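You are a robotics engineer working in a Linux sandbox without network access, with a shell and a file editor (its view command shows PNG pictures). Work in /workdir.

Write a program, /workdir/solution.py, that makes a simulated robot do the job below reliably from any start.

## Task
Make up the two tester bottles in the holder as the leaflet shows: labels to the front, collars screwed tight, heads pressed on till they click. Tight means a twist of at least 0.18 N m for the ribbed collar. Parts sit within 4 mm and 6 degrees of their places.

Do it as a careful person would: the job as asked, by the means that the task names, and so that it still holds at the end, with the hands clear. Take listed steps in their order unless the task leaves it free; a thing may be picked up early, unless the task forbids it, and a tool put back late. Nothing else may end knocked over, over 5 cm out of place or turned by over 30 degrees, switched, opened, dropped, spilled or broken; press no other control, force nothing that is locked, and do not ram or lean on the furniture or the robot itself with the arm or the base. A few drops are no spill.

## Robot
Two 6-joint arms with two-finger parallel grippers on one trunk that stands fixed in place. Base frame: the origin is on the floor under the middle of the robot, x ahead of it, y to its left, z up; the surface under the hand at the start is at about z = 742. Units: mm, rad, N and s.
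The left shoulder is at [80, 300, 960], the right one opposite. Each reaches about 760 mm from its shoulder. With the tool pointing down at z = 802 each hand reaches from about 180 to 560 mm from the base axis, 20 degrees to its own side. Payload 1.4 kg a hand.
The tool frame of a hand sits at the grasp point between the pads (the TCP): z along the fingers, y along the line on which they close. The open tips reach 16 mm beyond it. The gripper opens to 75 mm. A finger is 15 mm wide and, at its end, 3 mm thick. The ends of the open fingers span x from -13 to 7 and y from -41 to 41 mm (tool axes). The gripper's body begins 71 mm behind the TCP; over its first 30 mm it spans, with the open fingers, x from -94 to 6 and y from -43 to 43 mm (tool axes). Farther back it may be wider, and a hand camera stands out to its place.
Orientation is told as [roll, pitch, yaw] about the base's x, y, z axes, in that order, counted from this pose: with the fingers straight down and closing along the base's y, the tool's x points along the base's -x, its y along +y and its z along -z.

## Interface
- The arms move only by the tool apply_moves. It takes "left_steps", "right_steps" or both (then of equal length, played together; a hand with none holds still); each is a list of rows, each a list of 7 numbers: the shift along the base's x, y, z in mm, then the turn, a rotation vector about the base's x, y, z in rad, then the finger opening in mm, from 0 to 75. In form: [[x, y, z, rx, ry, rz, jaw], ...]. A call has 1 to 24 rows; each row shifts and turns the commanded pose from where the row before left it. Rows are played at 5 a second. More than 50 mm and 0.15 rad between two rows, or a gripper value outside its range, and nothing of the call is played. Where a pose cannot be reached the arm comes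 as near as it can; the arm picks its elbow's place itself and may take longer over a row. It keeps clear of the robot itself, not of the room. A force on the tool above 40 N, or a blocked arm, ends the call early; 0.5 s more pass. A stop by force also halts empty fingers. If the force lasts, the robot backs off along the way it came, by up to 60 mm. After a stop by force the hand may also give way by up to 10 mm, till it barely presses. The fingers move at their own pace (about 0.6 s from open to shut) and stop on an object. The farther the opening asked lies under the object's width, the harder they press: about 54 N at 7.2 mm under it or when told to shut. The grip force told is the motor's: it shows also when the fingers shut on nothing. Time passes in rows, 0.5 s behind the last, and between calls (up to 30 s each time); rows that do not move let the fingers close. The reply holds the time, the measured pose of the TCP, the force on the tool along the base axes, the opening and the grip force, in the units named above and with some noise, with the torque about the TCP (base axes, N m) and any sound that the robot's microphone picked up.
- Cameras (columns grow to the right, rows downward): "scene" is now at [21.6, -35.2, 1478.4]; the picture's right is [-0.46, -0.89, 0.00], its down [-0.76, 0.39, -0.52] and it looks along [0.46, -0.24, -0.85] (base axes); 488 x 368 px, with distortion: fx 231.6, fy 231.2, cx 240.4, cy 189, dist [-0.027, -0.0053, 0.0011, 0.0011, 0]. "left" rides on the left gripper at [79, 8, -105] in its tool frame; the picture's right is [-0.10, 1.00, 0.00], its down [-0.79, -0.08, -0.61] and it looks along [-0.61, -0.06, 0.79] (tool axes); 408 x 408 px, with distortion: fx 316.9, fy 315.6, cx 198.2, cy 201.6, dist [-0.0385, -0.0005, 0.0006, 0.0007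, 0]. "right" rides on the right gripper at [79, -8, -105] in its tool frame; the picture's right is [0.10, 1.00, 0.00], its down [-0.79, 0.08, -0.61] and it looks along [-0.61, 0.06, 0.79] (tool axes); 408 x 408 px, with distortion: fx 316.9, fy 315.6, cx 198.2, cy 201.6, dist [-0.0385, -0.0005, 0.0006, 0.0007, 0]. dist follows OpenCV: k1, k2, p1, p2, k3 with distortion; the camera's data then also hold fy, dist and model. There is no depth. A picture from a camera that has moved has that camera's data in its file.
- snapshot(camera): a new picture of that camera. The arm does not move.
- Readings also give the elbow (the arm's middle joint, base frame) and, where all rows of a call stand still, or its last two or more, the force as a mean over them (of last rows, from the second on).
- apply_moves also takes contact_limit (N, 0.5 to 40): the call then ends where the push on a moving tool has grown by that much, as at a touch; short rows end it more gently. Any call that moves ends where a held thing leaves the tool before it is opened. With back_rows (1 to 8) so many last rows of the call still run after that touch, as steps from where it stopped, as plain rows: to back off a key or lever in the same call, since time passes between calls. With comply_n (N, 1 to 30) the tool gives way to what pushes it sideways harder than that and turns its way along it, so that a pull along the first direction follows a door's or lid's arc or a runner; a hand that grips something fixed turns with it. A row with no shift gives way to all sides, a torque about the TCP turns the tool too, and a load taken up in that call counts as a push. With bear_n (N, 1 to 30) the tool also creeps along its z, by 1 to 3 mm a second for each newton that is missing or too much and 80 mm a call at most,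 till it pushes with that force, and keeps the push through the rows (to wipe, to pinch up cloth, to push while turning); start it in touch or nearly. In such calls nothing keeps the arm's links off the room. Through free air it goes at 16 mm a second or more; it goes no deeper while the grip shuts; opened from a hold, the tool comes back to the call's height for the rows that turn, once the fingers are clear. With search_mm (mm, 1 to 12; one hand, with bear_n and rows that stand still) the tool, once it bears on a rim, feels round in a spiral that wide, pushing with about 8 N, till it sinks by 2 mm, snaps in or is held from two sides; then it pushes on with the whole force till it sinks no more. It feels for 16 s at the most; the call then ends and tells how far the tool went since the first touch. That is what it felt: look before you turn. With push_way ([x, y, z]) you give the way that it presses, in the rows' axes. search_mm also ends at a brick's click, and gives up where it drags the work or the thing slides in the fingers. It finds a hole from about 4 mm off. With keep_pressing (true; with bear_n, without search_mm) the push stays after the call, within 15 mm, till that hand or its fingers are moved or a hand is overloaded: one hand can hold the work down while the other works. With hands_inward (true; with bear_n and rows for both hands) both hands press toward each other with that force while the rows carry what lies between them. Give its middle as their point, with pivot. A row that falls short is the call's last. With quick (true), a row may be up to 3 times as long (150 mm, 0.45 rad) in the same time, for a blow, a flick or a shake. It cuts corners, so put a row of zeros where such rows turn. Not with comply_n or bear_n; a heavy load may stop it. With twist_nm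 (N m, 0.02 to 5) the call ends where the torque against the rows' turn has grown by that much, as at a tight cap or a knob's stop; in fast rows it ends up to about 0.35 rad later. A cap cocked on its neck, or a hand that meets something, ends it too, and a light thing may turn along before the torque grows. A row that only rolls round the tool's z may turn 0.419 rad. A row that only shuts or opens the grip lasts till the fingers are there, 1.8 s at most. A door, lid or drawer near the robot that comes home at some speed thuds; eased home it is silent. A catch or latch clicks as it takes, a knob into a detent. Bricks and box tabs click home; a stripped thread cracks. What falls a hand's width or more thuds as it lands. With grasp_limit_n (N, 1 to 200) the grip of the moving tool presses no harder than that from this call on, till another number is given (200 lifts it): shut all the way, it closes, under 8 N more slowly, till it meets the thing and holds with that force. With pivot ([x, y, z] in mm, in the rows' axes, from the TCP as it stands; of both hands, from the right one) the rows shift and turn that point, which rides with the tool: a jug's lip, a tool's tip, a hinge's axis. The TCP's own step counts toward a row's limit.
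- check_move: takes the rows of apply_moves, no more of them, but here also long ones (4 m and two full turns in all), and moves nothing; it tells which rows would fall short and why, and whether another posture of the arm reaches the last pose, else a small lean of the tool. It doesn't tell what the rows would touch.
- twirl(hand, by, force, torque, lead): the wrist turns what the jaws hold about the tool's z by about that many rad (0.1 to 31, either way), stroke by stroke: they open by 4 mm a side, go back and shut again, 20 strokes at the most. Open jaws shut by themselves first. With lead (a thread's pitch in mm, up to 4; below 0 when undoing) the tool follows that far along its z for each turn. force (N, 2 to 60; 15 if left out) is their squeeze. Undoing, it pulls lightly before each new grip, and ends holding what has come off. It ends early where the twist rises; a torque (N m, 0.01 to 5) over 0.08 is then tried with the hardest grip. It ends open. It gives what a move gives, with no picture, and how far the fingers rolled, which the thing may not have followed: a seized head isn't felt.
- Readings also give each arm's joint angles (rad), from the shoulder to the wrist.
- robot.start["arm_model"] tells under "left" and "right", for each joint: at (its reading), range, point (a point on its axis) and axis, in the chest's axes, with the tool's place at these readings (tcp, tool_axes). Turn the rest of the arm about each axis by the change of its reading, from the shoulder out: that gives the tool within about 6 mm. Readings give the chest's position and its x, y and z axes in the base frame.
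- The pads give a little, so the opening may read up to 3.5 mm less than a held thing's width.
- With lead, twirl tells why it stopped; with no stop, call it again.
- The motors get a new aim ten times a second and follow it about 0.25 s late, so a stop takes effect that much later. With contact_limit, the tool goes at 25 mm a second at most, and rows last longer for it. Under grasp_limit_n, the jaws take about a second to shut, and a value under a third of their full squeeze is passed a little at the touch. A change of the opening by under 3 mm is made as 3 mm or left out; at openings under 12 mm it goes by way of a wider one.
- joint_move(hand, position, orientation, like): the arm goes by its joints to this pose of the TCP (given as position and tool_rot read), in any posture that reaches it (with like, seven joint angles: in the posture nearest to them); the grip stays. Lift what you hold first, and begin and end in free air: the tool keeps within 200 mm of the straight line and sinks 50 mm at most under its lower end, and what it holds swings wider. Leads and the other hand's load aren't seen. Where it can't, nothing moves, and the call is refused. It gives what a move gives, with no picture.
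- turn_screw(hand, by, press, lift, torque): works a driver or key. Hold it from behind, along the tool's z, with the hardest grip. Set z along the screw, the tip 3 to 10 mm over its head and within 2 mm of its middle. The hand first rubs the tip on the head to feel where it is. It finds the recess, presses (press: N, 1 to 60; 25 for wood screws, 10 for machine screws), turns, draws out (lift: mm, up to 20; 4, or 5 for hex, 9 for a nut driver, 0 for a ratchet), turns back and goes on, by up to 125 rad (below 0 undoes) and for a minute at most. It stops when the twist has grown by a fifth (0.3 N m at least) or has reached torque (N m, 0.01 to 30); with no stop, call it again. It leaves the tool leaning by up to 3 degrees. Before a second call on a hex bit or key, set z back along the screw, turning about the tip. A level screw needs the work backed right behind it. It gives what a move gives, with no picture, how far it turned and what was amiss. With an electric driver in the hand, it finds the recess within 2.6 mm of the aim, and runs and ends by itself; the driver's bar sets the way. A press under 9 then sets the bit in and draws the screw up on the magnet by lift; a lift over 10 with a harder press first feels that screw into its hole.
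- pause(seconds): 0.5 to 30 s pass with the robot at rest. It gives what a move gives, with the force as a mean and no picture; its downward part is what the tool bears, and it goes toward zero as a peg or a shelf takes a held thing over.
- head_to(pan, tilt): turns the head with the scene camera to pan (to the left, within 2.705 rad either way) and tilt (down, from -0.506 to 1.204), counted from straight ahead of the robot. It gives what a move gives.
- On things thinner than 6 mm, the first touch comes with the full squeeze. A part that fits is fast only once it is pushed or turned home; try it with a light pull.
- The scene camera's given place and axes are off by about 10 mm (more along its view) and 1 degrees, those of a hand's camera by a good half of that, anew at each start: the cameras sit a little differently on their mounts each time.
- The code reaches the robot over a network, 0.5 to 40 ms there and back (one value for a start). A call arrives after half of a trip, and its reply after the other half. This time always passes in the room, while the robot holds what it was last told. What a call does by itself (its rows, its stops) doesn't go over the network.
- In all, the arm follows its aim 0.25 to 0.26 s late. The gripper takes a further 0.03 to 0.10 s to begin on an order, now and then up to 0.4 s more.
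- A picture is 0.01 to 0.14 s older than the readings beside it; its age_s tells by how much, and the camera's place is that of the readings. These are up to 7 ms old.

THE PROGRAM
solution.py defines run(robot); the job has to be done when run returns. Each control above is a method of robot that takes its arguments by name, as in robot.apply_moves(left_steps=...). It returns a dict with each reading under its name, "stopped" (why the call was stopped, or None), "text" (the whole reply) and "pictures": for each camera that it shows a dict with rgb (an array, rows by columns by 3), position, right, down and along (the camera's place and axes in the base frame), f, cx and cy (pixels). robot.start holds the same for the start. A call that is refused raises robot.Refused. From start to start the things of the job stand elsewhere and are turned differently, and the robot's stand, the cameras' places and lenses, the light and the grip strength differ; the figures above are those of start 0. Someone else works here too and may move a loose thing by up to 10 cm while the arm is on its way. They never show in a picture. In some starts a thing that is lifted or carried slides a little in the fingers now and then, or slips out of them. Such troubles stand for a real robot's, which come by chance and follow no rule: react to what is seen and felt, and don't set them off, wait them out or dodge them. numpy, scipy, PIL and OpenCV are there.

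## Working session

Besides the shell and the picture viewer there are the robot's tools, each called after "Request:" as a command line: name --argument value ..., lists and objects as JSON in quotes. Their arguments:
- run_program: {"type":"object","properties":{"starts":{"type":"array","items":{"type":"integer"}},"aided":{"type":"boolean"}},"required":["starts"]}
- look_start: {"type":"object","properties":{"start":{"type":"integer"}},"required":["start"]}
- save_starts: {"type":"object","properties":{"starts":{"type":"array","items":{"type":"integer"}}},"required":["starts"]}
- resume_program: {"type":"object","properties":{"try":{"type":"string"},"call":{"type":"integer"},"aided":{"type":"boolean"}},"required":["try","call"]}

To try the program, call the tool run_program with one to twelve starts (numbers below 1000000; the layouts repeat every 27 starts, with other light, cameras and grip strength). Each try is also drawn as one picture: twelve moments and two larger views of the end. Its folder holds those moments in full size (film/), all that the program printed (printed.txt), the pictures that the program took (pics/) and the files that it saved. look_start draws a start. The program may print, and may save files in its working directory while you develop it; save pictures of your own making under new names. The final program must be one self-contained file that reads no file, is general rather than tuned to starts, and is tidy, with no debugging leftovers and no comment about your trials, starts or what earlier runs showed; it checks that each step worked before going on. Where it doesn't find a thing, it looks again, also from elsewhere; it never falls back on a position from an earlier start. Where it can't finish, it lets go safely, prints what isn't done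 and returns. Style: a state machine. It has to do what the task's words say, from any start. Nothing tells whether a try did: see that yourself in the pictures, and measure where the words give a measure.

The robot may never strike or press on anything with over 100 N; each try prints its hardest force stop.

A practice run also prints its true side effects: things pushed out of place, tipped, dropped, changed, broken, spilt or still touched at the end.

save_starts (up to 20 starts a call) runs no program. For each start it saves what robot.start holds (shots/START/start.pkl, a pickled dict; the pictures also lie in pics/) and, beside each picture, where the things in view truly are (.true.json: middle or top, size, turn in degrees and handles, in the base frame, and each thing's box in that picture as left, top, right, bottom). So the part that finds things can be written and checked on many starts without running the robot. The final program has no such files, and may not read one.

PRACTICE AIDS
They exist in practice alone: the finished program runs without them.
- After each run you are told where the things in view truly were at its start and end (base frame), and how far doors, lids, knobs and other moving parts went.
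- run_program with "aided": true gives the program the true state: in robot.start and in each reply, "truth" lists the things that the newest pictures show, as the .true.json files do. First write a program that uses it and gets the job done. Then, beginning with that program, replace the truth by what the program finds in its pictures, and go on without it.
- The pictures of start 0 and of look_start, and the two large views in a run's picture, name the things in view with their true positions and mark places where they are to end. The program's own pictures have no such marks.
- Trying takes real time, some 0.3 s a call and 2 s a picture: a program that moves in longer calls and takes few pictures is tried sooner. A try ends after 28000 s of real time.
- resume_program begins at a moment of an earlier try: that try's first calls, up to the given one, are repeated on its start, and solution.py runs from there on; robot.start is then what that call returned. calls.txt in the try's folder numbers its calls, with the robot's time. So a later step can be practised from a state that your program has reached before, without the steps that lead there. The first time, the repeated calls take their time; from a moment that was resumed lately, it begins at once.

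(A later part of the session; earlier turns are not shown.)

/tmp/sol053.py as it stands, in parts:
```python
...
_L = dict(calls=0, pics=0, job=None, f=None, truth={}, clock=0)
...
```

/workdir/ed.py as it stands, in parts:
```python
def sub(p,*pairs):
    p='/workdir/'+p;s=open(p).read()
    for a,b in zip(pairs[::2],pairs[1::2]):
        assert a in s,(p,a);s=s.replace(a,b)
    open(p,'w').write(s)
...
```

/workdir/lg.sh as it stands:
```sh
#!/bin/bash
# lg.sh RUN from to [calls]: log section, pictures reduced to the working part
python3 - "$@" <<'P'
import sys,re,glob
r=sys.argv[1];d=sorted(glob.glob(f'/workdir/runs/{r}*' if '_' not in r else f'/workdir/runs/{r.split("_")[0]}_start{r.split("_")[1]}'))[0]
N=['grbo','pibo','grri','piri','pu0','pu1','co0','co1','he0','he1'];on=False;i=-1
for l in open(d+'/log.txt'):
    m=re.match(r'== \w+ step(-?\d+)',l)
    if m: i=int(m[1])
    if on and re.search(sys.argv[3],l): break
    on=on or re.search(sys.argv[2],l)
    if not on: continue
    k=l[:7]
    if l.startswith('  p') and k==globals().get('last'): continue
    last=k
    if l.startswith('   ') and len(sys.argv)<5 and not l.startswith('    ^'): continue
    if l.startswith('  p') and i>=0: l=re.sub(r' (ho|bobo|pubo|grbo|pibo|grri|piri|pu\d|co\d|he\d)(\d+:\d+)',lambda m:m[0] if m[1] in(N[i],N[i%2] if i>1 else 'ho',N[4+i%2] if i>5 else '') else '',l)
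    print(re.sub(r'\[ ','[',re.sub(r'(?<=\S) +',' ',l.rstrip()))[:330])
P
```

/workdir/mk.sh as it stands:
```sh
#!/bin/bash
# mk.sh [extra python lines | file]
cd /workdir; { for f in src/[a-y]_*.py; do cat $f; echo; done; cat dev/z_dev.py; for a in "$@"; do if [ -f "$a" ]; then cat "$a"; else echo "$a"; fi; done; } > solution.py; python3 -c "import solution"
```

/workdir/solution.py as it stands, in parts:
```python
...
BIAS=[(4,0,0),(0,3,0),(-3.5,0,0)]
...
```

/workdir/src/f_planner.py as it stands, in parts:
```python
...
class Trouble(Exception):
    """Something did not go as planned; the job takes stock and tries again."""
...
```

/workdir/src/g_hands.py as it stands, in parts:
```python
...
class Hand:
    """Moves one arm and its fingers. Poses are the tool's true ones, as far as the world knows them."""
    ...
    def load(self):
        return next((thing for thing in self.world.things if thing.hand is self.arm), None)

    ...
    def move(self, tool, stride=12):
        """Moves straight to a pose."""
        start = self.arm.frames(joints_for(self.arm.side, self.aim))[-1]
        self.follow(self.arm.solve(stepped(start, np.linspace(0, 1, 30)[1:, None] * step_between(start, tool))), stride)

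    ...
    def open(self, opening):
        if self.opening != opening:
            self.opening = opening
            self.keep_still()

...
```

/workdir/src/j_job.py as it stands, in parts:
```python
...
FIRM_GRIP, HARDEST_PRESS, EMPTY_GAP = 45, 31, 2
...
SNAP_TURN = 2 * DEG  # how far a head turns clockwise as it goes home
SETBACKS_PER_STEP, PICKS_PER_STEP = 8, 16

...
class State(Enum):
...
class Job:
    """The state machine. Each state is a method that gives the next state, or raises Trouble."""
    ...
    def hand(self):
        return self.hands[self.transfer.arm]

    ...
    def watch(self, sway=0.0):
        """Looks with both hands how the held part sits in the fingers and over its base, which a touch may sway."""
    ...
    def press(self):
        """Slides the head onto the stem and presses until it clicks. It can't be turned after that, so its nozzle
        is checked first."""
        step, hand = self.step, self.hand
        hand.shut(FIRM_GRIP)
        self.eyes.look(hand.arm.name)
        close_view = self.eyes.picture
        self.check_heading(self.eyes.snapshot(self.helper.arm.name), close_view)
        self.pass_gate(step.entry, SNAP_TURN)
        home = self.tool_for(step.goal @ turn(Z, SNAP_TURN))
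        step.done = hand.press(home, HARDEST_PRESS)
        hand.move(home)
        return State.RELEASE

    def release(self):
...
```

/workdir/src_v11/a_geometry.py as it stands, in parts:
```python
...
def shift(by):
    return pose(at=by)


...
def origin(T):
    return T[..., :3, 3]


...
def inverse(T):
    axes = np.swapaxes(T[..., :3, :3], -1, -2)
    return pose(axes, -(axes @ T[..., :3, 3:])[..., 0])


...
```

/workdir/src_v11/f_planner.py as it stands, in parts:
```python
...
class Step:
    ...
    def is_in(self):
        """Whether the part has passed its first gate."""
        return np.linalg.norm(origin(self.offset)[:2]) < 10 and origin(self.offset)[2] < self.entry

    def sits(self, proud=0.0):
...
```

Request:
resume_program --try "069_start341" --call 567 --aided true

```text
start 341: the program ran to its end; ended at 1086 s after 290 calls; force stops 0; side effects: none; picture: runs/072_start341/film.png
truly, at the start (base frame, mm): green bottle middle [543.0, 86.0, 833.0], turned -80.0 degrees; pump middle [540.0, -307.0, 858.0], turned -88.0 degrees; pink bottle middle [531.0, 209.0, 833.0], turned -90.0 degrees; pink neck ring middle [396.0, 133.0, 755.0], turned 170.0 degrees; pump middle [542.0, -377.0, 858.0], turned -88.0 degrees; ribbed collar middle [450.0, -267.0, 763.0], turned -88.0 degrees; pump head middle [441.0, -370.0, 764.0], turned -88.0 degrees; ribbed collar middle [452.0, -319.0, 763.0], turned -88.0 degrees; pump head middle [443.0, -420.0, 764.0], turned -88.0 degrees; bottle board middle [492.0, 159.0, 749.0], turned -90.0 degrees; pump board middle [493.0, -344.0, 829.0], turned -88.0 degrees
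truly, at the end (base frame, mm): green bottle middle [468.0, -37.0, 837.0], turned -91.0 degrees; green neck ring middle [468.0, -37.0, 891.0], turned -143.0 degrees; pump middle [469.0, -37.0, 862.0], turned -59.0 degrees; pink bottle middle [468.0, -136.0, 837.0], turned -90.0 degrees; pink neck ring middle [467.0, -136.0, 891.0], turned 165.0 degrees; pump middle [468.0, -135.0, 862.0], turned -52.0 degrees; ribbed collar middle [468.0, -37.0, 912.0], turned -41.0 degrees; pump head middle [456.0, -37.0, 956.0], turned -90.0 degrees; ribbed collar middle [468.0, -136.0, 912.0], turned -6.0 degrees; pump head middle [455.0, -135.0, 956.0], turned -89.0 degrees; pump board middle [493.0, -343.0, 829.0], turned -88.0 degrees
head for the pink bottle: it catches on the way to its seat
head for the pink bottle: it catches on the way to its seat
Both testers are made up.
```

```bash
cd /workdir; ./lg.sh 072_341 '== PRESS' '== CHOOSE' 1 | cut -c1-200 | sed 's/inhand.*T\[/T[/' | head -120
```

```text
== PRESS step9 head call567 cpu1
   c568 t795 r n3 d[0. 0. 0.] r[0. 0. 0.] j0 {'grasp_limit_n': 45} -> [464.1 -131.8 994.7] F[-1.2 -0.7 -0.7] M[0.0, -0.02, 0.03] g22.7/44.7
  p1 r pibo11:94 pu174:86 he1116:79 seat[-1.3 -1. 23.1] ax[-0.4 -0.4] yaw-0.7 btilt0.2 T[-15.3 1.1 13.2]
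   c571 t799 r n3 d[1.7 0.8 -9.2] r[-0.4 0. 2.5] j0 -> [465.8 -131.3 985. ] F[-2.6 0.2 0.4] M[0.0, 0.04, -0.05] g22.7/44.6
  p3 r pibo15:85 pu177:89 he1116:81 seat[-0.2 1.7 13.3] ax[0.2 0.1] yaw2.2 btilt0.1 T[-15.3 0.7 13.1]
  p4 l pibo111:95 pu129:71 he141:80 seat[-0.7 1.5 13.4] ax[0.2 0.2] yaw2.1 btilt0.1 T[-15.3 0.8 13.2]
   c574 t800 r n2 d[0.9 -1.8 0.2] r[0.1 -0.3 -0.5] j0 -> [465. -133.3 984.5] F[3.5 1.5 0.9] M[0.04, 0.05, -0.02] g22.7/44.5
   c575 t801 r n2 d[0.4 0.1 0.3] r[0. -0.1 -0. ] j0 -> [466.9 -133.2 985.8] F[-3. -0.9 -2. ] M[0.01, 0.0, -0.02] g22.7/44.8
  p5 r pibo15:84 pu176:77 he1116:79 seat[0.4 0. 14.1] ax[0. 0.1] yaw2.2 btilt0.1 T[-15.2 0.5 13.1]
  p6 l pibo111:95 pu131:69 he140:69 seat[0.4 -0. 14.1] ax[-0. 0.1] yaw2.1 btilt0.1 T[-15.2 0.6 13.4]
   c578 t803 r n2 d[3.9 0. 0.1] r[-0.1 -0.1 -0.1] j0 -> [470.6 -133.4 986.1] F[-3.7 -1.6 -1.5] M[0.04, -0.02, -0.02] g22.7/44.6
   c579 t804 r n4 d[-0.1 0.1 -10.1] r[-0. 0. 0.] j0 -> [474.4 -132.3 980.8] F[0.3 -0.7 4.5] M[-0.02, 0.16, 0.03] g22.7/44.9
      lag [-4. -0.7 -5.1] [2.4 5.6 -0.1 20.3 1. 1.2]
  p7 r pibo16:81 pu176:83 he1110:82 seat[8.5 0.8 9.5] ax[-1.8 -0.5] yaw1.9 btilt0.2 T[-15. 0.5 14.3]/1
  p8 l pibo111:96 pu127:75 he139:81 seat[8.6 0.7 9.5] ax[-1.9 -0.5] yaw1.6 btilt0.3 T[-14.8 0.8 14.6]
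   c582 t806 r n3 d[-3.7 0.5 9.1] r[-0. 0.5 0.3] j0 -> [467.3 -133.7 982.9] F[0.8 0.3 -1.6] M[0.01, -0.01, 0.0] g22.7/44.6
      lag [-0.6 1.1 2. ] [1.3 0.7 -10.6 12.9 -4.2 0.3]
   c583 t807 r n2 d[-0.3 0.4 0.8] r[0. 0.1 0.1] j0 -> [467. -132.6 985.2] F[-1.2 -1.2 -0.8] M[0.0, -0.07, 0.03] g22.7/45.0
  p9 r pibo16:80 pu174:74 he1116:83 seat[2.1 -1.2 13.2] ax[0. 0.4] yaw1.7 btilt0.1 T[-15.2 0.6 13.5]
  p10 l pibo111:94 pu131:69 he141:70 seat[1.5 -1.4 13.4] ax[0.2 0.5] yaw1.7 btilt0.1 T[-15.2 0.5 13.9]
   c586 t809 r n3 d[-1.2 1. 1.4] r[0.6 -1. -0.9] j0 -> [466.3 -132.5 985.6] F[2.6 1.4 1.2] M[-0.01, 0.04, 0.05] g22.7/44.6
   c587 t810 r n2 d[-0.2 0.2 0.3] r[0. -0.1 -0.1] j0 -> [466.1 -132. 986.7] F[5.3 2.4 1.4] M[-0.03, 0.09, 0.09] g22.7/44.7
  p11 r pibo15:83 pu175:87 he1115:77 seat[1. -0.6 14.4] ax[-0.6 0.2] yaw1.1 btilt0.1 T[-15.4 0.5 13.7]
  p12 l pibo111:94 pu131:71 he140:70 seat[1. -0.9 14.8] ax[-1. 0.9] yaw0.9 btilt0.1 T[-15.2 0.4 14.3]
   c590 t812 r n3 d[-0.2 0.1 -0.8] r[0.7 0.9 1.1] j0 -> [466.2 -132. 986.4] F[-2.8 -0.9 -1.1] M[0.02, -0.02, -0.03] g22.7/44.9
   c591 t813 r n2 d[-0.2 -0. -0.2] r[-0.1 0.1 0. ] j0 -> [465.9 -131.9 986.5] F[-0.5 -0.1 0.4] M[0.01, -0.01, 0.01] g22.7/44.5
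  p13 r pibo15:85 pu176:70 he1115:82 seat[0.4 1.6 14.4] ax[-0.2 -0.7] yaw2.1 btilt0.1 T[-15.3 0.1 14. ]
  p14 l pibo111:94 pu131:66 he141:76 seat[-0.3 1.4 14.6] ax[-0.2 -0.6] yaw2.2 btilt0.1 T[-15.2 0.1 14.5]
   c594 t815 r n2 d[0.6 -1.3 -0.3] r[-0.6 -0.1 -0.4] j0 -> [466.1 -132.8 986.4] F[0.5 0.7 2.3] M[-0.02, 0.03, -0.03] g22.7/44.2
  p15 r pibo16:80 pu176:74 he1116:80 seat[0.1 0.7 14.6] ax[-0.1 -0.8] yaw2.2 btilt0.1 T[-15.2 -0. 14.2]
  p16 l pibo111:95 pu131:69 he141:81 seat[-0.4 0.5 14.7] ax[0. -0.8] yaw2.2 btilt0.1 T[-15.1 -0. 14.6]
   c597 t816 r n2 d[0.4 2.8 -0.4] r[-0.5 -0.1 -0.1] j0 -> [465.7 -130.1 986.3] F[-1.9 -0.9 -0.5] M[0.01, -0.01, 0.02] g22.7/44.3
   c598 t818 r n4 d[0.1 0.1 -10.2] r[-0.1 0. -0.1] j0 -> [468.3 -128.9 979.2] F[-0.3 -1. 3.1] M[0.01, 0.03, 0.03] g22.7/45.0
      lag [-1.9 -1.2 -3.6] [-2.8 3. 3.5 6.8 -5.7 -0.5]
  p17 r pibo16:96 pu161:91 he1116:84 seat[1.1 1.6 8. ] ax[-1.8 -0.5] yaw1.5 btilt0.8 T[-14.9 0.1 14.4]/1
  p18 l pibo111:94 pu122:88 he140:81 seat[0.8 1.6 8.2] ax[-2. -0.6] yaw1.1 btilt1.0 T[-15. 0. 14.8]/1
   c601 t819 r n3 d[3.6 -0.1 9.1] r[-0.6 1.1 0.8] j0 -> [469.5 -129.8 984.3] F[-2.4 -1.6 -1.9] M[-0.01, -0.04, 0.0] g22.7/45.0
   c602 t820 r n2 d[0.2 -0.3 0.5] r[0.1 -0.1 0.1] j0 -> [469.2 -130. 984.3] F[0.9 0.7 0. ] M[0.06, -0.04, -0.02] g22.7/44.5
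   c603 t821 r n2 d[0.3 -0.1 0.2] r[0.1 -0.1 0.1] j0 -> [469.6 -130.5 984.5] F[-2.3 -0.5 -1.5] M[0.0, -0.04, -0.02] g22.7/44.9
  p19 r pibo15:11 pu175:51 he1115:86 seat[1.8 1.8 12.8] ax[0.9 1. ] yaw2.0 btilt0.2 T[-15.4 -0.1 10.3]/1
  p20 l pibo111:77 pu128:71 he143:82 seat[1.3 1.7 12.9] ax[0.8 1.1] yaw1.9 btilt0.3 T[-15. -0.2 10.7]/1
   c606 t823 r n2 d[-0.5 -2.4 0.8] r[0.7 -0.8 -0. ] j0 -> [468. -133.5 984.5] F[-3.4 -0.1 -2.9] M[-0.04, -0.09, -0.01] g22.7/44.5
      lag [1.4 0.7 1.2] [1.3 -0.2 -0.5 -7. 3.9 3.6]
   c607 t824 r n2 d[0.3 0.3 0.4] r[0.1 -0.1 -0. ] j0 -> [469.4 -132.1 986.2] F[-2.4 -2.1 -2.3] M[0.03, -0.03, 0.01] g22.7/45.0
  p21 r pibo15:18 pu176:48 he1115:89 seat[1.4 1.1 14.4] ax[0.1 0.7] yaw2.1 btilt0.1 T[-14.7 -1.1 8.3]/1
  p22 l pibo111:75 pu130:53 he140:86 seat[1.2 1. 14.6] ax[0.2 0.7] yaw1.7 btilt0.1 T[-14.9 -1.3 8.5]/1
   c610 t826 r n2 d[-0.2 -1.3 -0.1] r[0.4 -0.2 0.4] j0 -> [467.4 -133.8 984. ] F[1.7 2.1 0. ] M[0.02, 0.05, -0.03] g22.7/44.8
      lag [1.7 0. 1.8] [-4.1 -0.4 -3. -4.4 -8.1 -4.7]
   c611 t827 r n2 d[0.4 0. 0.6] r[0.1 -0.1 0.1] j0 -> [468. -134.4 984.1] F[2. 1.9 0.1] M[-0.01, -0.01, 0.01] g22.7/44.6
      lag [1. 0.6 1.7] [1.4 -0.6 -3. -2.5 2.8 0.8]
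   c612 t828 r n2 d[0.3 0.2 0.5] r[0. -0.1 -0. ] j0 -> [468.5 -134.2 984.8] F[-0.5 0.6 -1.5] M[0.03, 0.0, -0.03] g22.7/45.1
   c613 t829 r n2 d[0.1 0.1 0.3] r[-0. -0.1 -0. ] j0 -> [469. -133.7 986. ] F[4.1 1.8 -0.3] M[0.03, 0.08, 0.0] g22.7/44.5
  p23 r pibo15:23 pu176:54 he1115:89 seat[2. 1.1 13.7] ax[-0. 0.3] yaw2.1 btilt0.1 T[-15.2 -1.1 9.2]/1
  p24 l pibo111:78 pu130:62 he143:77 seat[1.7 1. 13.8] ax[-0.1 0.4] yaw1.8 btilt0.0 T[-15.1 -1.3 9.4]/1
   c616 t831 r n2 d[-0.2 -1.2 0.2] r[0.2 -0. 0.2] j0 -> [468.7 -134.5 986.1] F[2.6 1.9 0.1] M[0.01, 0.05, -0.01] g22.7/44.9
  p25 r pibo15:11 pu175:48 he1115:90 seat[1.4 0.2 13.4] ax[0. 0.1] yaw2.0 btilt0.1 T[-14.2 -1.3 10.1]/1
  p26 l pibo111:77 pu131:59 he143:72 seat[1.2 0.5 13.6] ax[0.1 0.2] yaw1.9 btilt0.0 T[-14.5 -1.7 10.3]/1
   c619 t833 r n2 d[-3.6 -0.6 0.2] r[0. -0.1 -0. ] j0 -> [465.1 -136. 986.1] F[2.7 1.1 0.2] M[-0.03, 0.05, 0.02] g22.7/44.1
   c620 t834 r n3 d[-0.1 0.2 -9.9] r[0. -0.1 0. ] j0 -> [469. -133.7 980.8] F[4.8 2.2 2.6] M[-0.05, 0.1, -0.05] g22.7/44.6
      lag [-3.9 -1.7 -4.5] [-0.6 2.2 3. 17.6 -2.1 -1.3]
  p27 r pibo16:80 pu163:77 he1116:82 seat[2.5 1.8 8.4] ax[-1.7 -0.4] yaw1.7 btilt0.5 T[-15.4 -1.2 14.1]/1
  p28 l pibo112:95 pu124:76 he140:77 seat[1.5 1.4 8.6] ax[-1.7 -0.4] yaw1.7 btilt0.5 T[-15.2 -1.4 14.5]/1
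   c623 t836 r n3 d[3.1 2. 9.5] r[0. 0.4 0.4] j0 -> [468.5 -133.2 986.6] F[-2.6 -0.9 -1.9] M[-0.01, -0.04, -0.03] g22.7/44.5
  p29 r pibo15:16 pu177:39 he1115:87 seat[1.8 1. 14.4] ax[-0.2 -0.6] yaw2.1 btilt0.1 T[-14.6 -1.9 8.2]
  p30 l pibo111:76 pu131:53 he140:82 seat[1.5 0.9 14.7] ax[-0.1 -0.7] yaw2.1 btilt0.1 T[-14.7 -2.1 8.4]
   c626 t838 r n2 d[-1. 0.7 -0.2] r[-0.5 -0.3 -0.1] j0 -> [468.2 -131.9 985.8] F[2.2 1. -0.3] M[-0.01, 0.05, 0.02] g22.7/44.6
   c627 t839 r n2 d[-0.3 -0.2 0. ] r[-0. -0. -0.] j0 -> [468.1 -131.8 985.9] F[3.5 -0.1 1.2] M[0.02, 0.03, 0.01] g22.7/45.0
   c628 t840 r n2 d[-0.3 -0.2 -0. ] r[-0. -0. -0.] j0 -> [468.2 -132.7 986.3] F[1.8 0.4 -1.2] M[0.02, -0.01, 0.01] g22.7/44.7
   c629 t841 r n2 d[-0.3 0.1 -0.1] r[-0. -0. -0.] j0 -> [467.7 -131.9 986.5] F[1.5 0.8 -1.5] M[0.01, 0.01, 0.04] g22.7/45.1
  p31 r pibo15:18 pu177:48 he1115:86 seat[1.7 0.6 14.1] ax[-0.3 -0.1] yaw1.9 btilt0.1 T[-14.8 -1.2 9.2]
  p32 l pibo111:75 pu130:65 he143:73 seat[1.2 0.9 14.2] ax[-0.3 0. ] yaw1.8 btilt0.0 T[-14.7 -1.6 9.3]
   c632 t843 r n2 d[-0.7 0.6 -0.1] r[-0. 0.2 0.3] j0 -> [466.6 -132. 985.5] F[3.2 1.2 -0.3] M[-0.01, 0.03, -0.01] g22.7/44.6
  p33 r pibo15:17 pu175:48 he1115:88 seat[0.7 0.6 13.1] ax[-0.3 0. ] yaw1.8 btilt0.1 T[-13.8 -1.7 10.1]
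  p34 l pibo111:78 pu129:62 he143:79 seat[0.5 1.4 13.2] ax[-0.2 0.1] yaw1.8 btilt0.1 T[-14.3 -2.6 10.2]
   c635 t846 r n4 d[-0.4 -0.8 -10. ] r[0. -0. 0.1] j0 -> [469.1 -132. 980. ] F[0.2 0.2 1.9] M[0.0, 0.01, -0.01] g22.7/44.3
      lag [-2.8 -0.6 -4.3] [-0.4 5.2 0.4 13.9 -5.7 -4.3]
  p35 r pibo16:87 pu163:63 he1116:85 seat[2.3 1.4 8.4] ax[-1.7 -0.5] yaw1.7 btilt0.5 T[-15.9 -2.7 14.1]/1
  p36 l pibo112:93 pu124:90 he140:83 seat[1.4 1.2 8.6] ax[-1.9 -0.6] yaw1.8 btilt0.7 T[-15.5 -2.6 14.7]/1
   c638 t847 r n3 d[1.1 -0.5 9.1] r[-0.3 0.8 -0.1] j0 -> [467.5 -132.3 985.3] F[-1.8 -1.9 -2. ] M[0.0, 0.02, 0.0] g22.7/44.8
   c639 t848 r n2 d[-0. -0.2 0.2] r[-0. 0. 0.] j0 -> [467.4 -132.2 985.4] F[-2.6 -1.2 -1.9] M[0.03, -0.01, 0.03] g22.7/45.2
   c640 t849 r n2 d[0. -0.3 -0.1] r[-0. 0.1 0. ] j0 -> [467.8 -133.4 985.7] F[-1.2 -0.6 -1.2] M[0.03, 0.01, 0.03] g22.7/45.1
  p37 r pibo15:24 pu176:54 he1115:86 seat[1.3 0.4 14. ] ax[0.4 0.3] yaw1.7 btilt0.1 T[-15.4 -2. 9.5]
  p38 l pibo111:77 pu130:54 he140:85 seat[1. 0.5 14.2] ax[0.4 0.2] yaw1.7 btilt0.1 T[-15.3 -2.2 9.6]
   c643 t851 r n2 d[-2.5 -0.7 0.1] r[0.1 -0.6 0.1] j0 -> [463.9 -133.9 985. ] F[3.5 1.4 -0.1] M[-0.01, -0.01, 0.01] g22.7/44.6
   c644 t852 r n2 d[0.3 -0. 0.2] r[0.1 -0.2 0.1] j0 -> [465.3 -134.2 985. ] F[-3.5 -2.2 -1.8] M[0.06, -0.04, 0.03] g22.7/44.3
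  p39 r pibo18:31 pu166:54 he1116:84 seat[-3.1 -0.6 12.7] ax[-0.2 -0.2] yaw1.8 btilt0.3 T[-12.9 -1.9 10.5]/1
  p40 l pibo111:73 pu131:28 he140:87 seat[-3.3 -0.6 12.8] ax[-0.2 -0.3] yaw1.3 btilt0.4 T[-13.5 -2. 10.4]/1
   c647 t854 r n2 d[2.5 0.4 0.6] r[-0.4 0.2 0.7] j0 -> [467.7 -133. 986.5] F[-3.4 -1.1 -1. ] M[0.01, 0.0, -0.01] g22.7/44.5
   c648 t855 r n2 d[-0.1 -0.2 -0.2] r[-0. 0.1 0. ] j0 -> [467.8 -133.5 986.6] F[-0.4 0.5 0.1] M[0.03, -0.02, 0.01] g22.7/44.8
  p41 r pibo15:22 pu176:52 he1115:85 seat[0.8 0.3 14.4] ax[-0.1 0.3] yaw2.0 btilt0.1 T[-14.9 -2.3 9. ]
  p42 l pibo119:78 pu130:56 he142:77 seat[0.6 0.8 14.5] ax[-0.1 0.3] yaw2.0 btilt0.0 T[-15. -2.9 9.2]
   c651 t857 r n2 d[-1.6 -1.2 -0.4] r[0.3 -0.2 -0.1] j0 -> [466.6 -134.8 985.7] F[4.7 3.5 0.1] M[0.06, 0.01, -0.09] g22.7/44.9
  p43 r pibo15:84 pu174:77 he1116:83 seat[0. -1. 13.5] ax[0.2 0.6] yaw2.3 btilt0.1 T[-15.7 -3.1 14.1]
  p44 l pibo128:92 pu131:73 he142:77 seat[-0.5 -1.2 13.6] ax[0.2 0.6] yaw2.3 btilt0.1 T[-15.7 -3.1 14.4]
   c654 t859 r n3 d[-0.5 0.5 -9.7] r[0.3 -0.2 -0.4] j0 -> [468.9 -133.2 979.9] F[2.5 0.1 3.2] M[-0.01, 0.08, -0.04] g22.7/44.4
      lag [-3.2 -1.1 -3.9] [1.1 1.1 5. 11. 3.4 8.5]
  p45 r pibo17:88 pu160:87 he1116:84 seat[1.2 -0.7 8.1] ax[-1.9 -0.2] yaw2.4 btilt0.6 T[-15.7 -2.6 14.3]/1
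  p46 l pibo112:94 pu124:88 he142:73 seat[0.7 -0.8 8.3] ax[-2.1 -0.4] yaw2.4 btilt0.9 T[-15.1 -2.3 14.6]/1
   c657 t861 r n3 d[3.4 1. 8.9] r[0.5 1.2 0.7] j0 -> [469.4 -133. 985.4] F[-3.1 -0.6 -2.4] M[0.0, -0.09, -0.04] g22.7/44.8
  p47 r pibo17:21 pu176:59 he1116:84 seat[2.2 -0.1 13.6] ax[0.5 0.6] yaw2.9 btilt0.2 T[-14.6 -2. 9.2]/1
  p48 l pibo111:70 pu131:43 he140:76 seat[1.6 -0.3 14. ] ax[0.6 0.4] yaw3.1 btilt0.2 T[-15.5 -2.2 9.3]/1
   c660 t863 r n2 d[-2. -1. -0.2] r[0.8 -0.6 -0.1] j0 -> [467.4 -135.7 984.2] F[4.4 1.9 0.6] M[-0.03, -0.02, 0.01] g22.7/44.7
   c661 t864 r n2 d[-0.2 0.5 0.3] r[0.1 -0.1 -0. ] j0 -> [467.5 -135.7 984. ] F[3.4 0.6 0.3] M[-0.04, 0.02, 0.0] g22.7/44.4
   c662 t865 r n2 d[-0.1 0.5 0.3] r[0.1 -0.1 -0. ] j0 -> [466.7 -134.4 984.8] F[3. 0.4 -0.2] M[0.0, 0.07, 0.04] g22.7/44.4
  p49 r pibo16:12 pu171:70 he1116:84 seat[0.3 -1. 12.5] ax[0.1 -0.4] yaw2.7 btilt0.0 T[-14.6 -1.9 10.9]
  p50 l pibo111:77 pu129:64 he144:76 seat[0.1 -1. 12.7] ax[0.1 -0.4] yaw2.7 btilt0.1 T[-15. -2.2 11.1]
   c665 t867 r n3 d[-0.5 -0.3 -9.1] r[-0.5 -0.2 -0.6] j0 -> [469. -132.6 980.4] F[3.9 0.5 3.2] M[-0.08, 0.09, 0.08] g22.7/44.3
      lag [-2.5 -1.9 -4.6] [-0.7 3.7 4.2 10.2 2.5 -0.4]
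  p51 r pibo17:91 pu160:90 he1116:84 seat[1.5 -0.5 8.3] ax[-1.8 -0.9] yaw2.0 btilt0.8 T[-14.8 -2. 13.8]/1
  p52 l pibo112:95 pu124:94 he141:79 seat[0.9 -0.7 8.5] ax[-2. -1.1] yaw2.1 btilt1.0 T[-14.6 -2.9 14. ]/1
!! Trouble it catches on the way to its seat
== RECOVER step9 head call667 cpu25
   c668 t869 l n2 d[0. 0. 0.] r[0. 0. 0.] j75 -> [385.9 38.5 1027. ] F[-0.3 1.7 0.6] M[0.0, 0.04, 0.02] g74.9/0.1
   c669 t870 r n2 d[0. 0. 0.] r[0. 0. 0.] j0 -> [469.1 -132.6 980.3] F[1. 0.4 1.9] M[-0.01, 0.06, 0.04] g22.7/44.3
      lag [-2.6 -1.9 -4.5] [-0.5 3.3 4.2 10.6 2.6 -0.3]
   c670 t871 r n4 d[2.8 1.9 29.4] r[0.5 -0.9 0.1] j0 -> [469.7 -134.1 1004.1] F[-0.3 0.7 -0.9] M[0.0, 0.0, 0.02] g22.7/45.0
   c671 t875 l n18 d[-148.6 469.6 -0.1] r[4. 19.4 112.2] j75 -> [239.3 508.6 1029.2] F[-2.7 -1.7 -2.9] M[0.01, -0.09, -0.05] g74.9/0.0
```

```bash
cd /workdir; tail -5 runs/070_start341/calls.txt; ls runs/070_start341/pics | tail -8; sed -n 545,600p runs/067_start341/calls.txt | tr '\n' ';'; ls runs/067_start341/pics | wc -l; cat dev/pics.py
```

```text
671 899.6 s snapshot
672 901.3 s apply_moves
673 901.3 s snapshot
674 901.4 s snapshot
675 901.4 s snapshot
725_right.json
725_right.png
726_left.json
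726_left.png
727_right.json
727_right.png
545 702.0 s apply_moves;546 707.1 s apply_moves;547 708.3 s apply_moves;548 712.0 s apply_moves;549 713.6 s apply_moves;550 718.8 s apply_moves;551 720.0 s apply_moves;552 723.7 s apply_moves;553 725.3 s apply_moves;554 730.4 s apply_moves;555 731.6 s apply_moves;556 735.3 s apply_moves;557 736.9 s apply_moves;558 742.0 s apply_moves;559 743.2 s apply_moves;560 747.0 s apply_moves;561 748.5 s apply_moves;562 753.6 s apply_moves;563 754.8 s apply_moves;564 758.5 s apply_moves;565 760.1 s apply_moves;566 765.2 s apply_moves;567 766.4 s apply_moves;568 770.2 s apply_moves;569 771.9 s apply_moves;570 776.4 s apply_moves;571 777.5 s apply_moves;572 780.2 s apply_moves;573 781.8 s apply_moves;574 783.1 s apply_moves;575 784.3 s apply_moves;576 785.2 s apply_moves;577 787.0 s apply_moves;578 788.5 s apply_moves;579 789.6 s apply_moves;580 790.6 s apply_moves;581 792.3 s apply_moves;582 793.7 s apply_moves;583 793.7 s snapshot;584 795.6 s apply_moves;585 795.6 s snapshot;586 797.9 s apply_moves;587 797.9 s snapshot;588 798.7 s snapshot;589 800.2 s apply_moves;590 803.5 s apply_moves;591 803.6 s snapshot;592 806.6 s apply_moves;593 806.6 s snapshot;594 808.1 s apply_moves;595 809.1 s apply_moves;596 810.0 s apply_moves;597 811.0 s apply_moves;598 811.0 s snapshot;599 813.0 s apply_moves;600 814.3 s apply_moves;942
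import sys,glob,cv2,numpy as np
d=sys.argv[1];a,b=int(sys.argv[2]),int(sys.argv[3])
F=sorted((int(f.split('/')[-1].split('_')[0]),f) for f in glob.glob(f'/workdir/runs/{d}/pics/*.png'))
ims=[]
for n,f in F:
    if a<=n<=b:
        im=cv2.imread(f)
        if 'scene' not in f: im=np.ascontiguousarray(im[::-1,::-1])
        im=cv2.resize(im,(340,340));cv2.putText(im,f.split('/')[-1][:-4],(3,14),0,.5,(0,255,255),1);ims.append(im)
c=5;ims+=[ims[0]*0]*(-len(ims)%c)
cv2.imwrite('/tmp/m.png',np.vstack([np.hstack(ims[i:i+c]) for i in range(0,len(ims),c)]))
```

```bash
cd /workdir; sed -n 645,682p runs/067_start341/calls.txt | tr '\n' ';'; echo; python3 - <<'E'
import glob,json
for d,a,b in (('067_start341',700,730),('070_start341',725,727)):
    for n,f in sorted((int(f.split('/')[-1].split('_')[0]),f) for f in glob.glob(f'runs/{d}/pics/*.json')):
        if a<=n<=b and 'true' not in f: j=json.load(open(f)); print(d[:3],f.split('/')[-1],j.get('position'),j.get('along'))
E
```

```text
645 876.4 s apply_moves;646 876.5 s snapshot;647 876.9 s snapshot;648 881.0 s apply_moves;649 881.9 s apply_moves;650 882.9 s apply_moves;651 883.8 s apply_moves;652 883.9 s snapshot;653 884.4 s snapshot;654 885.8 s apply_moves;655 886.8 s apply_moves;656 887.7 s apply_moves;657 888.7 s apply_moves;658 888.7 s snapshot;659 889.2 s snapshot;660 891.1 s apply_moves;661 892.1 s apply_moves;662 893.0 s apply_moves;663 894.0 s apply_moves;664 894.0 s snapshot;665 894.5 s snapshot;666 896.2 s apply_moves;667 897.2 s apply_moves;668 898.1 s apply_moves;669 899.1 s apply_moves;670 899.1 s snapshot;671 899.6 s snapshot;672 901.3 s apply_moves;673 902.2 s apply_moves;674 903.2 s apply_moves;675 904.2 s apply_moves;676 905.3 s apply_moves;677 906.5 s apply_moves;678 907.6 s apply_moves;679 909.4 s apply_moves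;680 911.2 s apply_moves;681 912.2 s apply_moves;682 913.1 s apply_moves;
067 700_left.json [383.7, 172.4, 1067.5] [0.2214, -0.93, -0.2934]
067 705_right.json [348.0, -142.5, 1030.9] [0.9285, 0.0519, -0.3676]
067 706_left.json [383.7, 172.4, 1067.5] [0.2214, -0.93, -0.2934]
067 711_right.json [348.7, -144.4, 1030.4] [0.9261, 0.0677, -0.371]
067 712_left.json [383.7, 172.4, 1067.5] [0.2214, -0.93, -0.2934]
067 729_scene.json [31.7, -0.0, 1480.0] [0.5394, 0.0002, -0.8421]
070 725_right.json [351.6, -143.3, 1027.7] [0.9283, 0.0764, -0.364]
070 726_left.json [383.9, 172.5, 1067.5] [0.2215, -0.9299, -0.2935]
070 727_right.json [351.8, -143.4, 1027.7] [0.9284, 0.0753, -0.3638]
```

```bash
cd /workdir; cp src_v11/*.py src/; PYTHONPATH=. python3 - <<'E'
from ed import *
sub('src/j_job.py','''        step.done = hand.press(home, HARDEST_PRESS)
        hand.move(home)
        return State.RELEASE
''','''        self.watch(sway=1)
        if np.linalg.norm(origin(step.offset)[:2]) > STEM_CATCH:
            raise Trouble("it has come down beside the stem's tip")
        with contextlib.suppress(Trouble):
            step.done = hand.press(home, HARDEST_PRESS)
        hand.move(home)
        if not step.done:
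            self.watch(sway=2)
            if not step.is_in():
                raise Trouble("it has not slid onto the stem")
        return State.RELEASE
''','''SETBACKS_PER_STEP, PICKS''','''STEM_CATCH = 2.5  # from how far aside the stem's tip finds into a head
SETBACKS_PER_STEP, PICKS''')
sub('src/f_planner.py','''"""Whether the part has passed its first gate."""''','''"""Whether the part is well past its first gate."""''','origin(self.offset)[2] < self.entry\n','origin(self.offset)[2] < self.entry - 4\n')
E
cat > dev/e31.py <<'E'
_mv=Hand.move; _n=[0]
def _move(h,tool,stride=12):
    if stride==3 and _L['job'].state is State.PRESS and _n[0]<len(BIAS):
        tool=shift(BIAS[_n[0]])@tool; _n[0]+=1
        _mv(h,shift(5*Z)@tool,6)
    return _mv(h,tool,stride)
Hand.move=_move
E
./mk.sh dev/e31.py "BIAS=[(3.5,0,0)]" "RESUME='/workdir/runs/069_start341/st/c567_PRESS.job'"
```

```text
(no output)
```

Request:
resume_program --try "069_start341" --call 567 --aided true

```text
start 341: the program ran to its end; ended at 849 s after 51 calls; force stops 0; side effects: none; picture: runs/073_start341/film.png
truly, at the start (base frame, mm): green bottle middle [543.0, 86.0, 833.0], turned -80.0 degrees; pump middle [540.0, -307.0, 858.0], turned -88.0 degrees; pink bottle middle [531.0, 209.0, 833.0], turned -90.0 degrees; pink neck ring middle [396.0, 133.0, 755.0], turned 170.0 degrees; pump middle [542.0, -377.0, 858.0], turned -88.0 degrees; ribbed collar middle [450.0, -267.0, 763.0], turned -88.0 degrees; pump head middle [441.0, -370.0, 764.0], turned -88.0 degrees; ribbed collar middle [452.0, -319.0, 763.0], turned -88.0 degrees; pump head middle [443.0, -420.0, 764.0], turned -88.0 degrees; bottle board middle [492.0, 159.0, 749.0], turned -90.0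 degrees; pump board middle [493.0, -344.0, 829.0], turned -88.0 degrees
truly, at the end (base frame, mm): green bottle middle [468.0, -37.0, 837.0], turned -91.0 degrees; green neck ring middle [468.0, -37.0, 891.0], turned -143.0 degrees; pump middle [469.0, -37.0, 862.0], turned -59.0 degrees; pink bottle middle [468.0, -137.0, 837.0], turned -90.0 degrees; pink neck ring middle [467.0, -137.0, 891.0], turned 165.0 degrees; pump middle [469.0, -137.0, 862.0], turned -57.0 degrees; ribbed collar middle [468.0, -37.0, 912.0], turned -41.0 degrees; pump head middle [456.0, -37.0, 956.0], turned -90.0 degrees; ribbed collar middle [468.0, -137.0, 912.0], turned -34.0 degrees; pump head middle [456.0, -137.0, 956.0], turned -90.0 degrees; pump board middle [493.0, -343.0, 829.0], turned -88.0 degrees
head for the pink bottle: it has come down beside the stem's tip
Both testers are made up.
```

```bash
cd /workdir; ./lg.sh 073_341 '== PRESS' '== FINISH' | cut -c1-200 | sed 's/inhand.*T\[/T[/' | head -60
cat > dev/e32.py <<'E'
# blind miss: the first press happens 4 mm off, unseen
_tf=Job.tool_for; _n=[0]; _pr=Job.press
def _tool_for(j,goal):
    t=_tf(j,goal)
    if j.state is State.PRESS and _n[0]==1 and sys._getframe(1).f_code.co_name=='press':
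        t=shift(BIAS)@t
        if (inverse(j.step.goal)@goal)[2,3]>5: j.hand.move(shift(5*Z)@t,6)
    return t
def _press(j):
    global STEM_CATCH
    _n[0]+=1; STEM_CATCH=99 if _n[0]==1 else 2.5
    return _pr(j)
Job.tool_for=_tool_for; Job.press=_press
E
./mk.sh dev/e32.py "BIAS=(3.3,0,0)" "RESUME='/workdir/runs/069_start341/st/c567_PRESS.job'"
```

```text
== PRESS step9 head call567 cpu0
  p1 r pibo11:94 pu174:86 he1116:78 seat[-1.2 -0.9 23. ] ax[-0.4 -0.3] yaw-0.7 btilt0.2 T[-15.3 1.1 13.2]
  p3 r pibo16:87 pu167:78 he1116:84 seat[-0.7 0.8 11.6] ax[0.1 0.3] yaw2.3 btilt0.1 T[-15.4 0.6 13. ]
  p4 l pibo111:96 pu126:68 he140:82 seat[-1. 0.7 11.7] ax[0.1 0.3] yaw2.2 btilt0.1 T[-15.3 0.7 13.2]
  p5 r pibo16:80 pu172:81 he1116:84 seat[0.1 0.2 12.4] ax[0.1 0.2] yaw2.3 btilt0.1 T[-15.4 0.4 13.1]
  p6 l pibo111:95 pu128:72 he140:76 seat[-0.3 0.1 12.5] ax[0.3 0.2] yaw2.4 btilt0.1 T[-15.3 0.4 13.3]
  p7 r pibo16:84 pu176:87 he1116:85 seat[6.2 0.4 9.9] ax[-0. -0.5] yaw1.0 btilt0.2 T[-15.5 0.4 13.3]
  p8 l pibo111:95 pu127:70 he139:87 seat[5.6 0.3 10.2] ax[0. -0.5] yaw0.9 btilt0.2 T[-15.4 0.3 13.8]
!! Trouble it has come down beside the stem's tip
== RECOVER step9 head call581 cpu5
== CHOOSE step9 head call585 cpu5
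  p9 s pibo47:78 pu110:85 he112:70 seat[6.6 0.1 33.3] ax[0.2 -0.8] yaw0.9 btilt0.2 T[-15.4 0.3 13.7]
== CARRY step9 head call586 cpu6
  p10 l pibo110:95 pu131:74 he143:83 seat[-0.7 -1.5 21.5] ax[-1.5 -0.1] yaw0.3 btilt0.2 T[-15.4 0.3 14. ]
  p11 r pibo13:92 pu176:79 he1116:80 seat[-0. -2.6 20.9] ax[-0.1 0.6] yaw-0.3 btilt0.1 T[-15.6 0.1 14. ]
  p12 l pibo110:95 pu131:72 he140:85 seat[-0.3 -2.7 21. ] ax[-0.2 0.6] yaw-0.3 btilt0.1 T[-15.5 0.1 14.3]
== PRESS step9 head call591 cpu7
  p13 r pibo13:92 pu176:80 he1116:81 seat[-0.2 -2.7 21. ] ax[-0.1 0.6] yaw-0.3 btilt0.2 T[-15.5 -0.1 14.3]
  p15 r pibo15:82 pu176:88 he1116:83 seat[-1.2 1.5 13.2] ax[0.4 0. ] yaw2.2 btilt0.1 T[-15.5 -0.4 14. ]
  p16 l pibo110:94 pu128:66 he141:83 seat[-1.5 1.4 13.3] ax[0.5 0.1] yaw2.2 btilt0.1 T[-15.4 -0.4 14.2]
  p17 r pibo15:84 pu173:80 he1116:88 seat[0.1 0.2 12.2] ax[-0.1 0.3] yaw2.3 btilt0.1 T[-15.5 -0.6 14. ]
  p18 l pibo110:94 pu128:71 he140:84 seat[-0. 0.2 12.3] ax[-0.2 0.2] yaw2.2 btilt0.1 T[-15.4 -0.6 14.2]
  p19 r pibo17:90 pu163:79 he1116:88 seat[0.1 -0.2 9.7] ax[-0.4 0.3] yaw1.9 btilt0.0 T[-15.3 -0.7 14. ]
  p20 l pibo110:95 pu125:64 he140:79 seat[-0.3 -0.3 9.9] ax[-0.3 0.3] yaw1.9 btilt0.1 T[-15.3 -0.7 14.2]
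== RELEASE step9 head call612 cpu11
== CHECK step9 head call614 cpu11
  p21 l pibo110:94 pu115:61 he170:76 seat[0.7 -0.8 0.3] ax[-1.3 1.3] yaw1.6 btilt0.0 T[-15.6 -0.6 14.4]/1 T[-15.1 0. 14.5]
  p22 r pibo7:79 pu121:51 he1111:82 seat[0.6 -0.3 0.5] ax[-0.8 0.6] yaw0.3 btilt0.0 T[-15.6 0.3 14.6]/1 T[-15.1 0.3 14.3]
== CHOOSE step9 head call616 cpu12
```

Request:
resume_program --try "069_start341" --call 567 --aided true

```text
start 341: the program ran to its end; ended at 2956 s after 772 calls; force stops 1, the hardest at 43 N; side effects: none; picture: runs/074_start341/film.png
truly, at the start (base frame, mm): green bottle middle [543.0, 86.0, 833.0], turned -80.0 degrees; pump middle [540.0, -307.0, 858.0], turned -88.0 degrees; pink bottle middle [531.0, 209.0, 833.0], turned -90.0 degrees; pink neck ring middle [396.0, 133.0, 755.0], turned 170.0 degrees; pump middle [542.0, -377.0, 858.0], turned -88.0 degrees; ribbed collar middle [450.0, -267.0, 763.0], turned -88.0 degrees; pump head middle [441.0, -370.0, 764.0], turned -88.0 degrees; ribbed collar middle [452.0, -319.0, 763.0], turned -88.0 degrees; pump head middle [443.0, -420.0, 764.0], turned -88.0 degrees; bottle board middle [492.0, 159.0, 749.0], turned -90.0 degrees; pump board middle [493.0, -344.0, 829.0], turned -88.0 degrees
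truly, at the end (base frame, mm): green bottle middle [468.0, -37.0, 837.0], turned -91.0 degrees; green neck ring middle [468.0, -37.0, 891.0], turned -143.0 degrees; pink bottle middle [569.0, -163.0, 788.0], turned -95.0 degrees; pink neck ring middle [518.0, -158.0, 805.0], turned 132.0 degrees; pump middle [546.0, -161.0, 796.0], turned -82.0 degrees; ribbed collar middle [468.0, -37.0, 912.0], turned -41.0 degrees; pump head middle [456.0, -37.0, 956.0], turned -90.0 degrees; ribbed collar middle [499.0, -157.0, 813.0], turned -67.0 degrees; pump head middle [468.0, -129.0, 766.0], turned -45.0 degrees; pump board middle [493.0, -343.0, 829.0], turned -88.0 degrees
head for the pink bottle: it does not sit right
head for the pink bottle: the right arm is held up
head for the pink bottle: it is not where it was
head for the pink bottle: it faces another way than it seemed
head for the pink bottle: it is not where it was
head for the pink bottle: it is not where it was
head for the pink bottle: it is nowhere to be seen
head for the pink bottle: it is nowhere to be seen
head for the pink bottle: it is nowhere to be seen
Not done: head for the pink bottle
```

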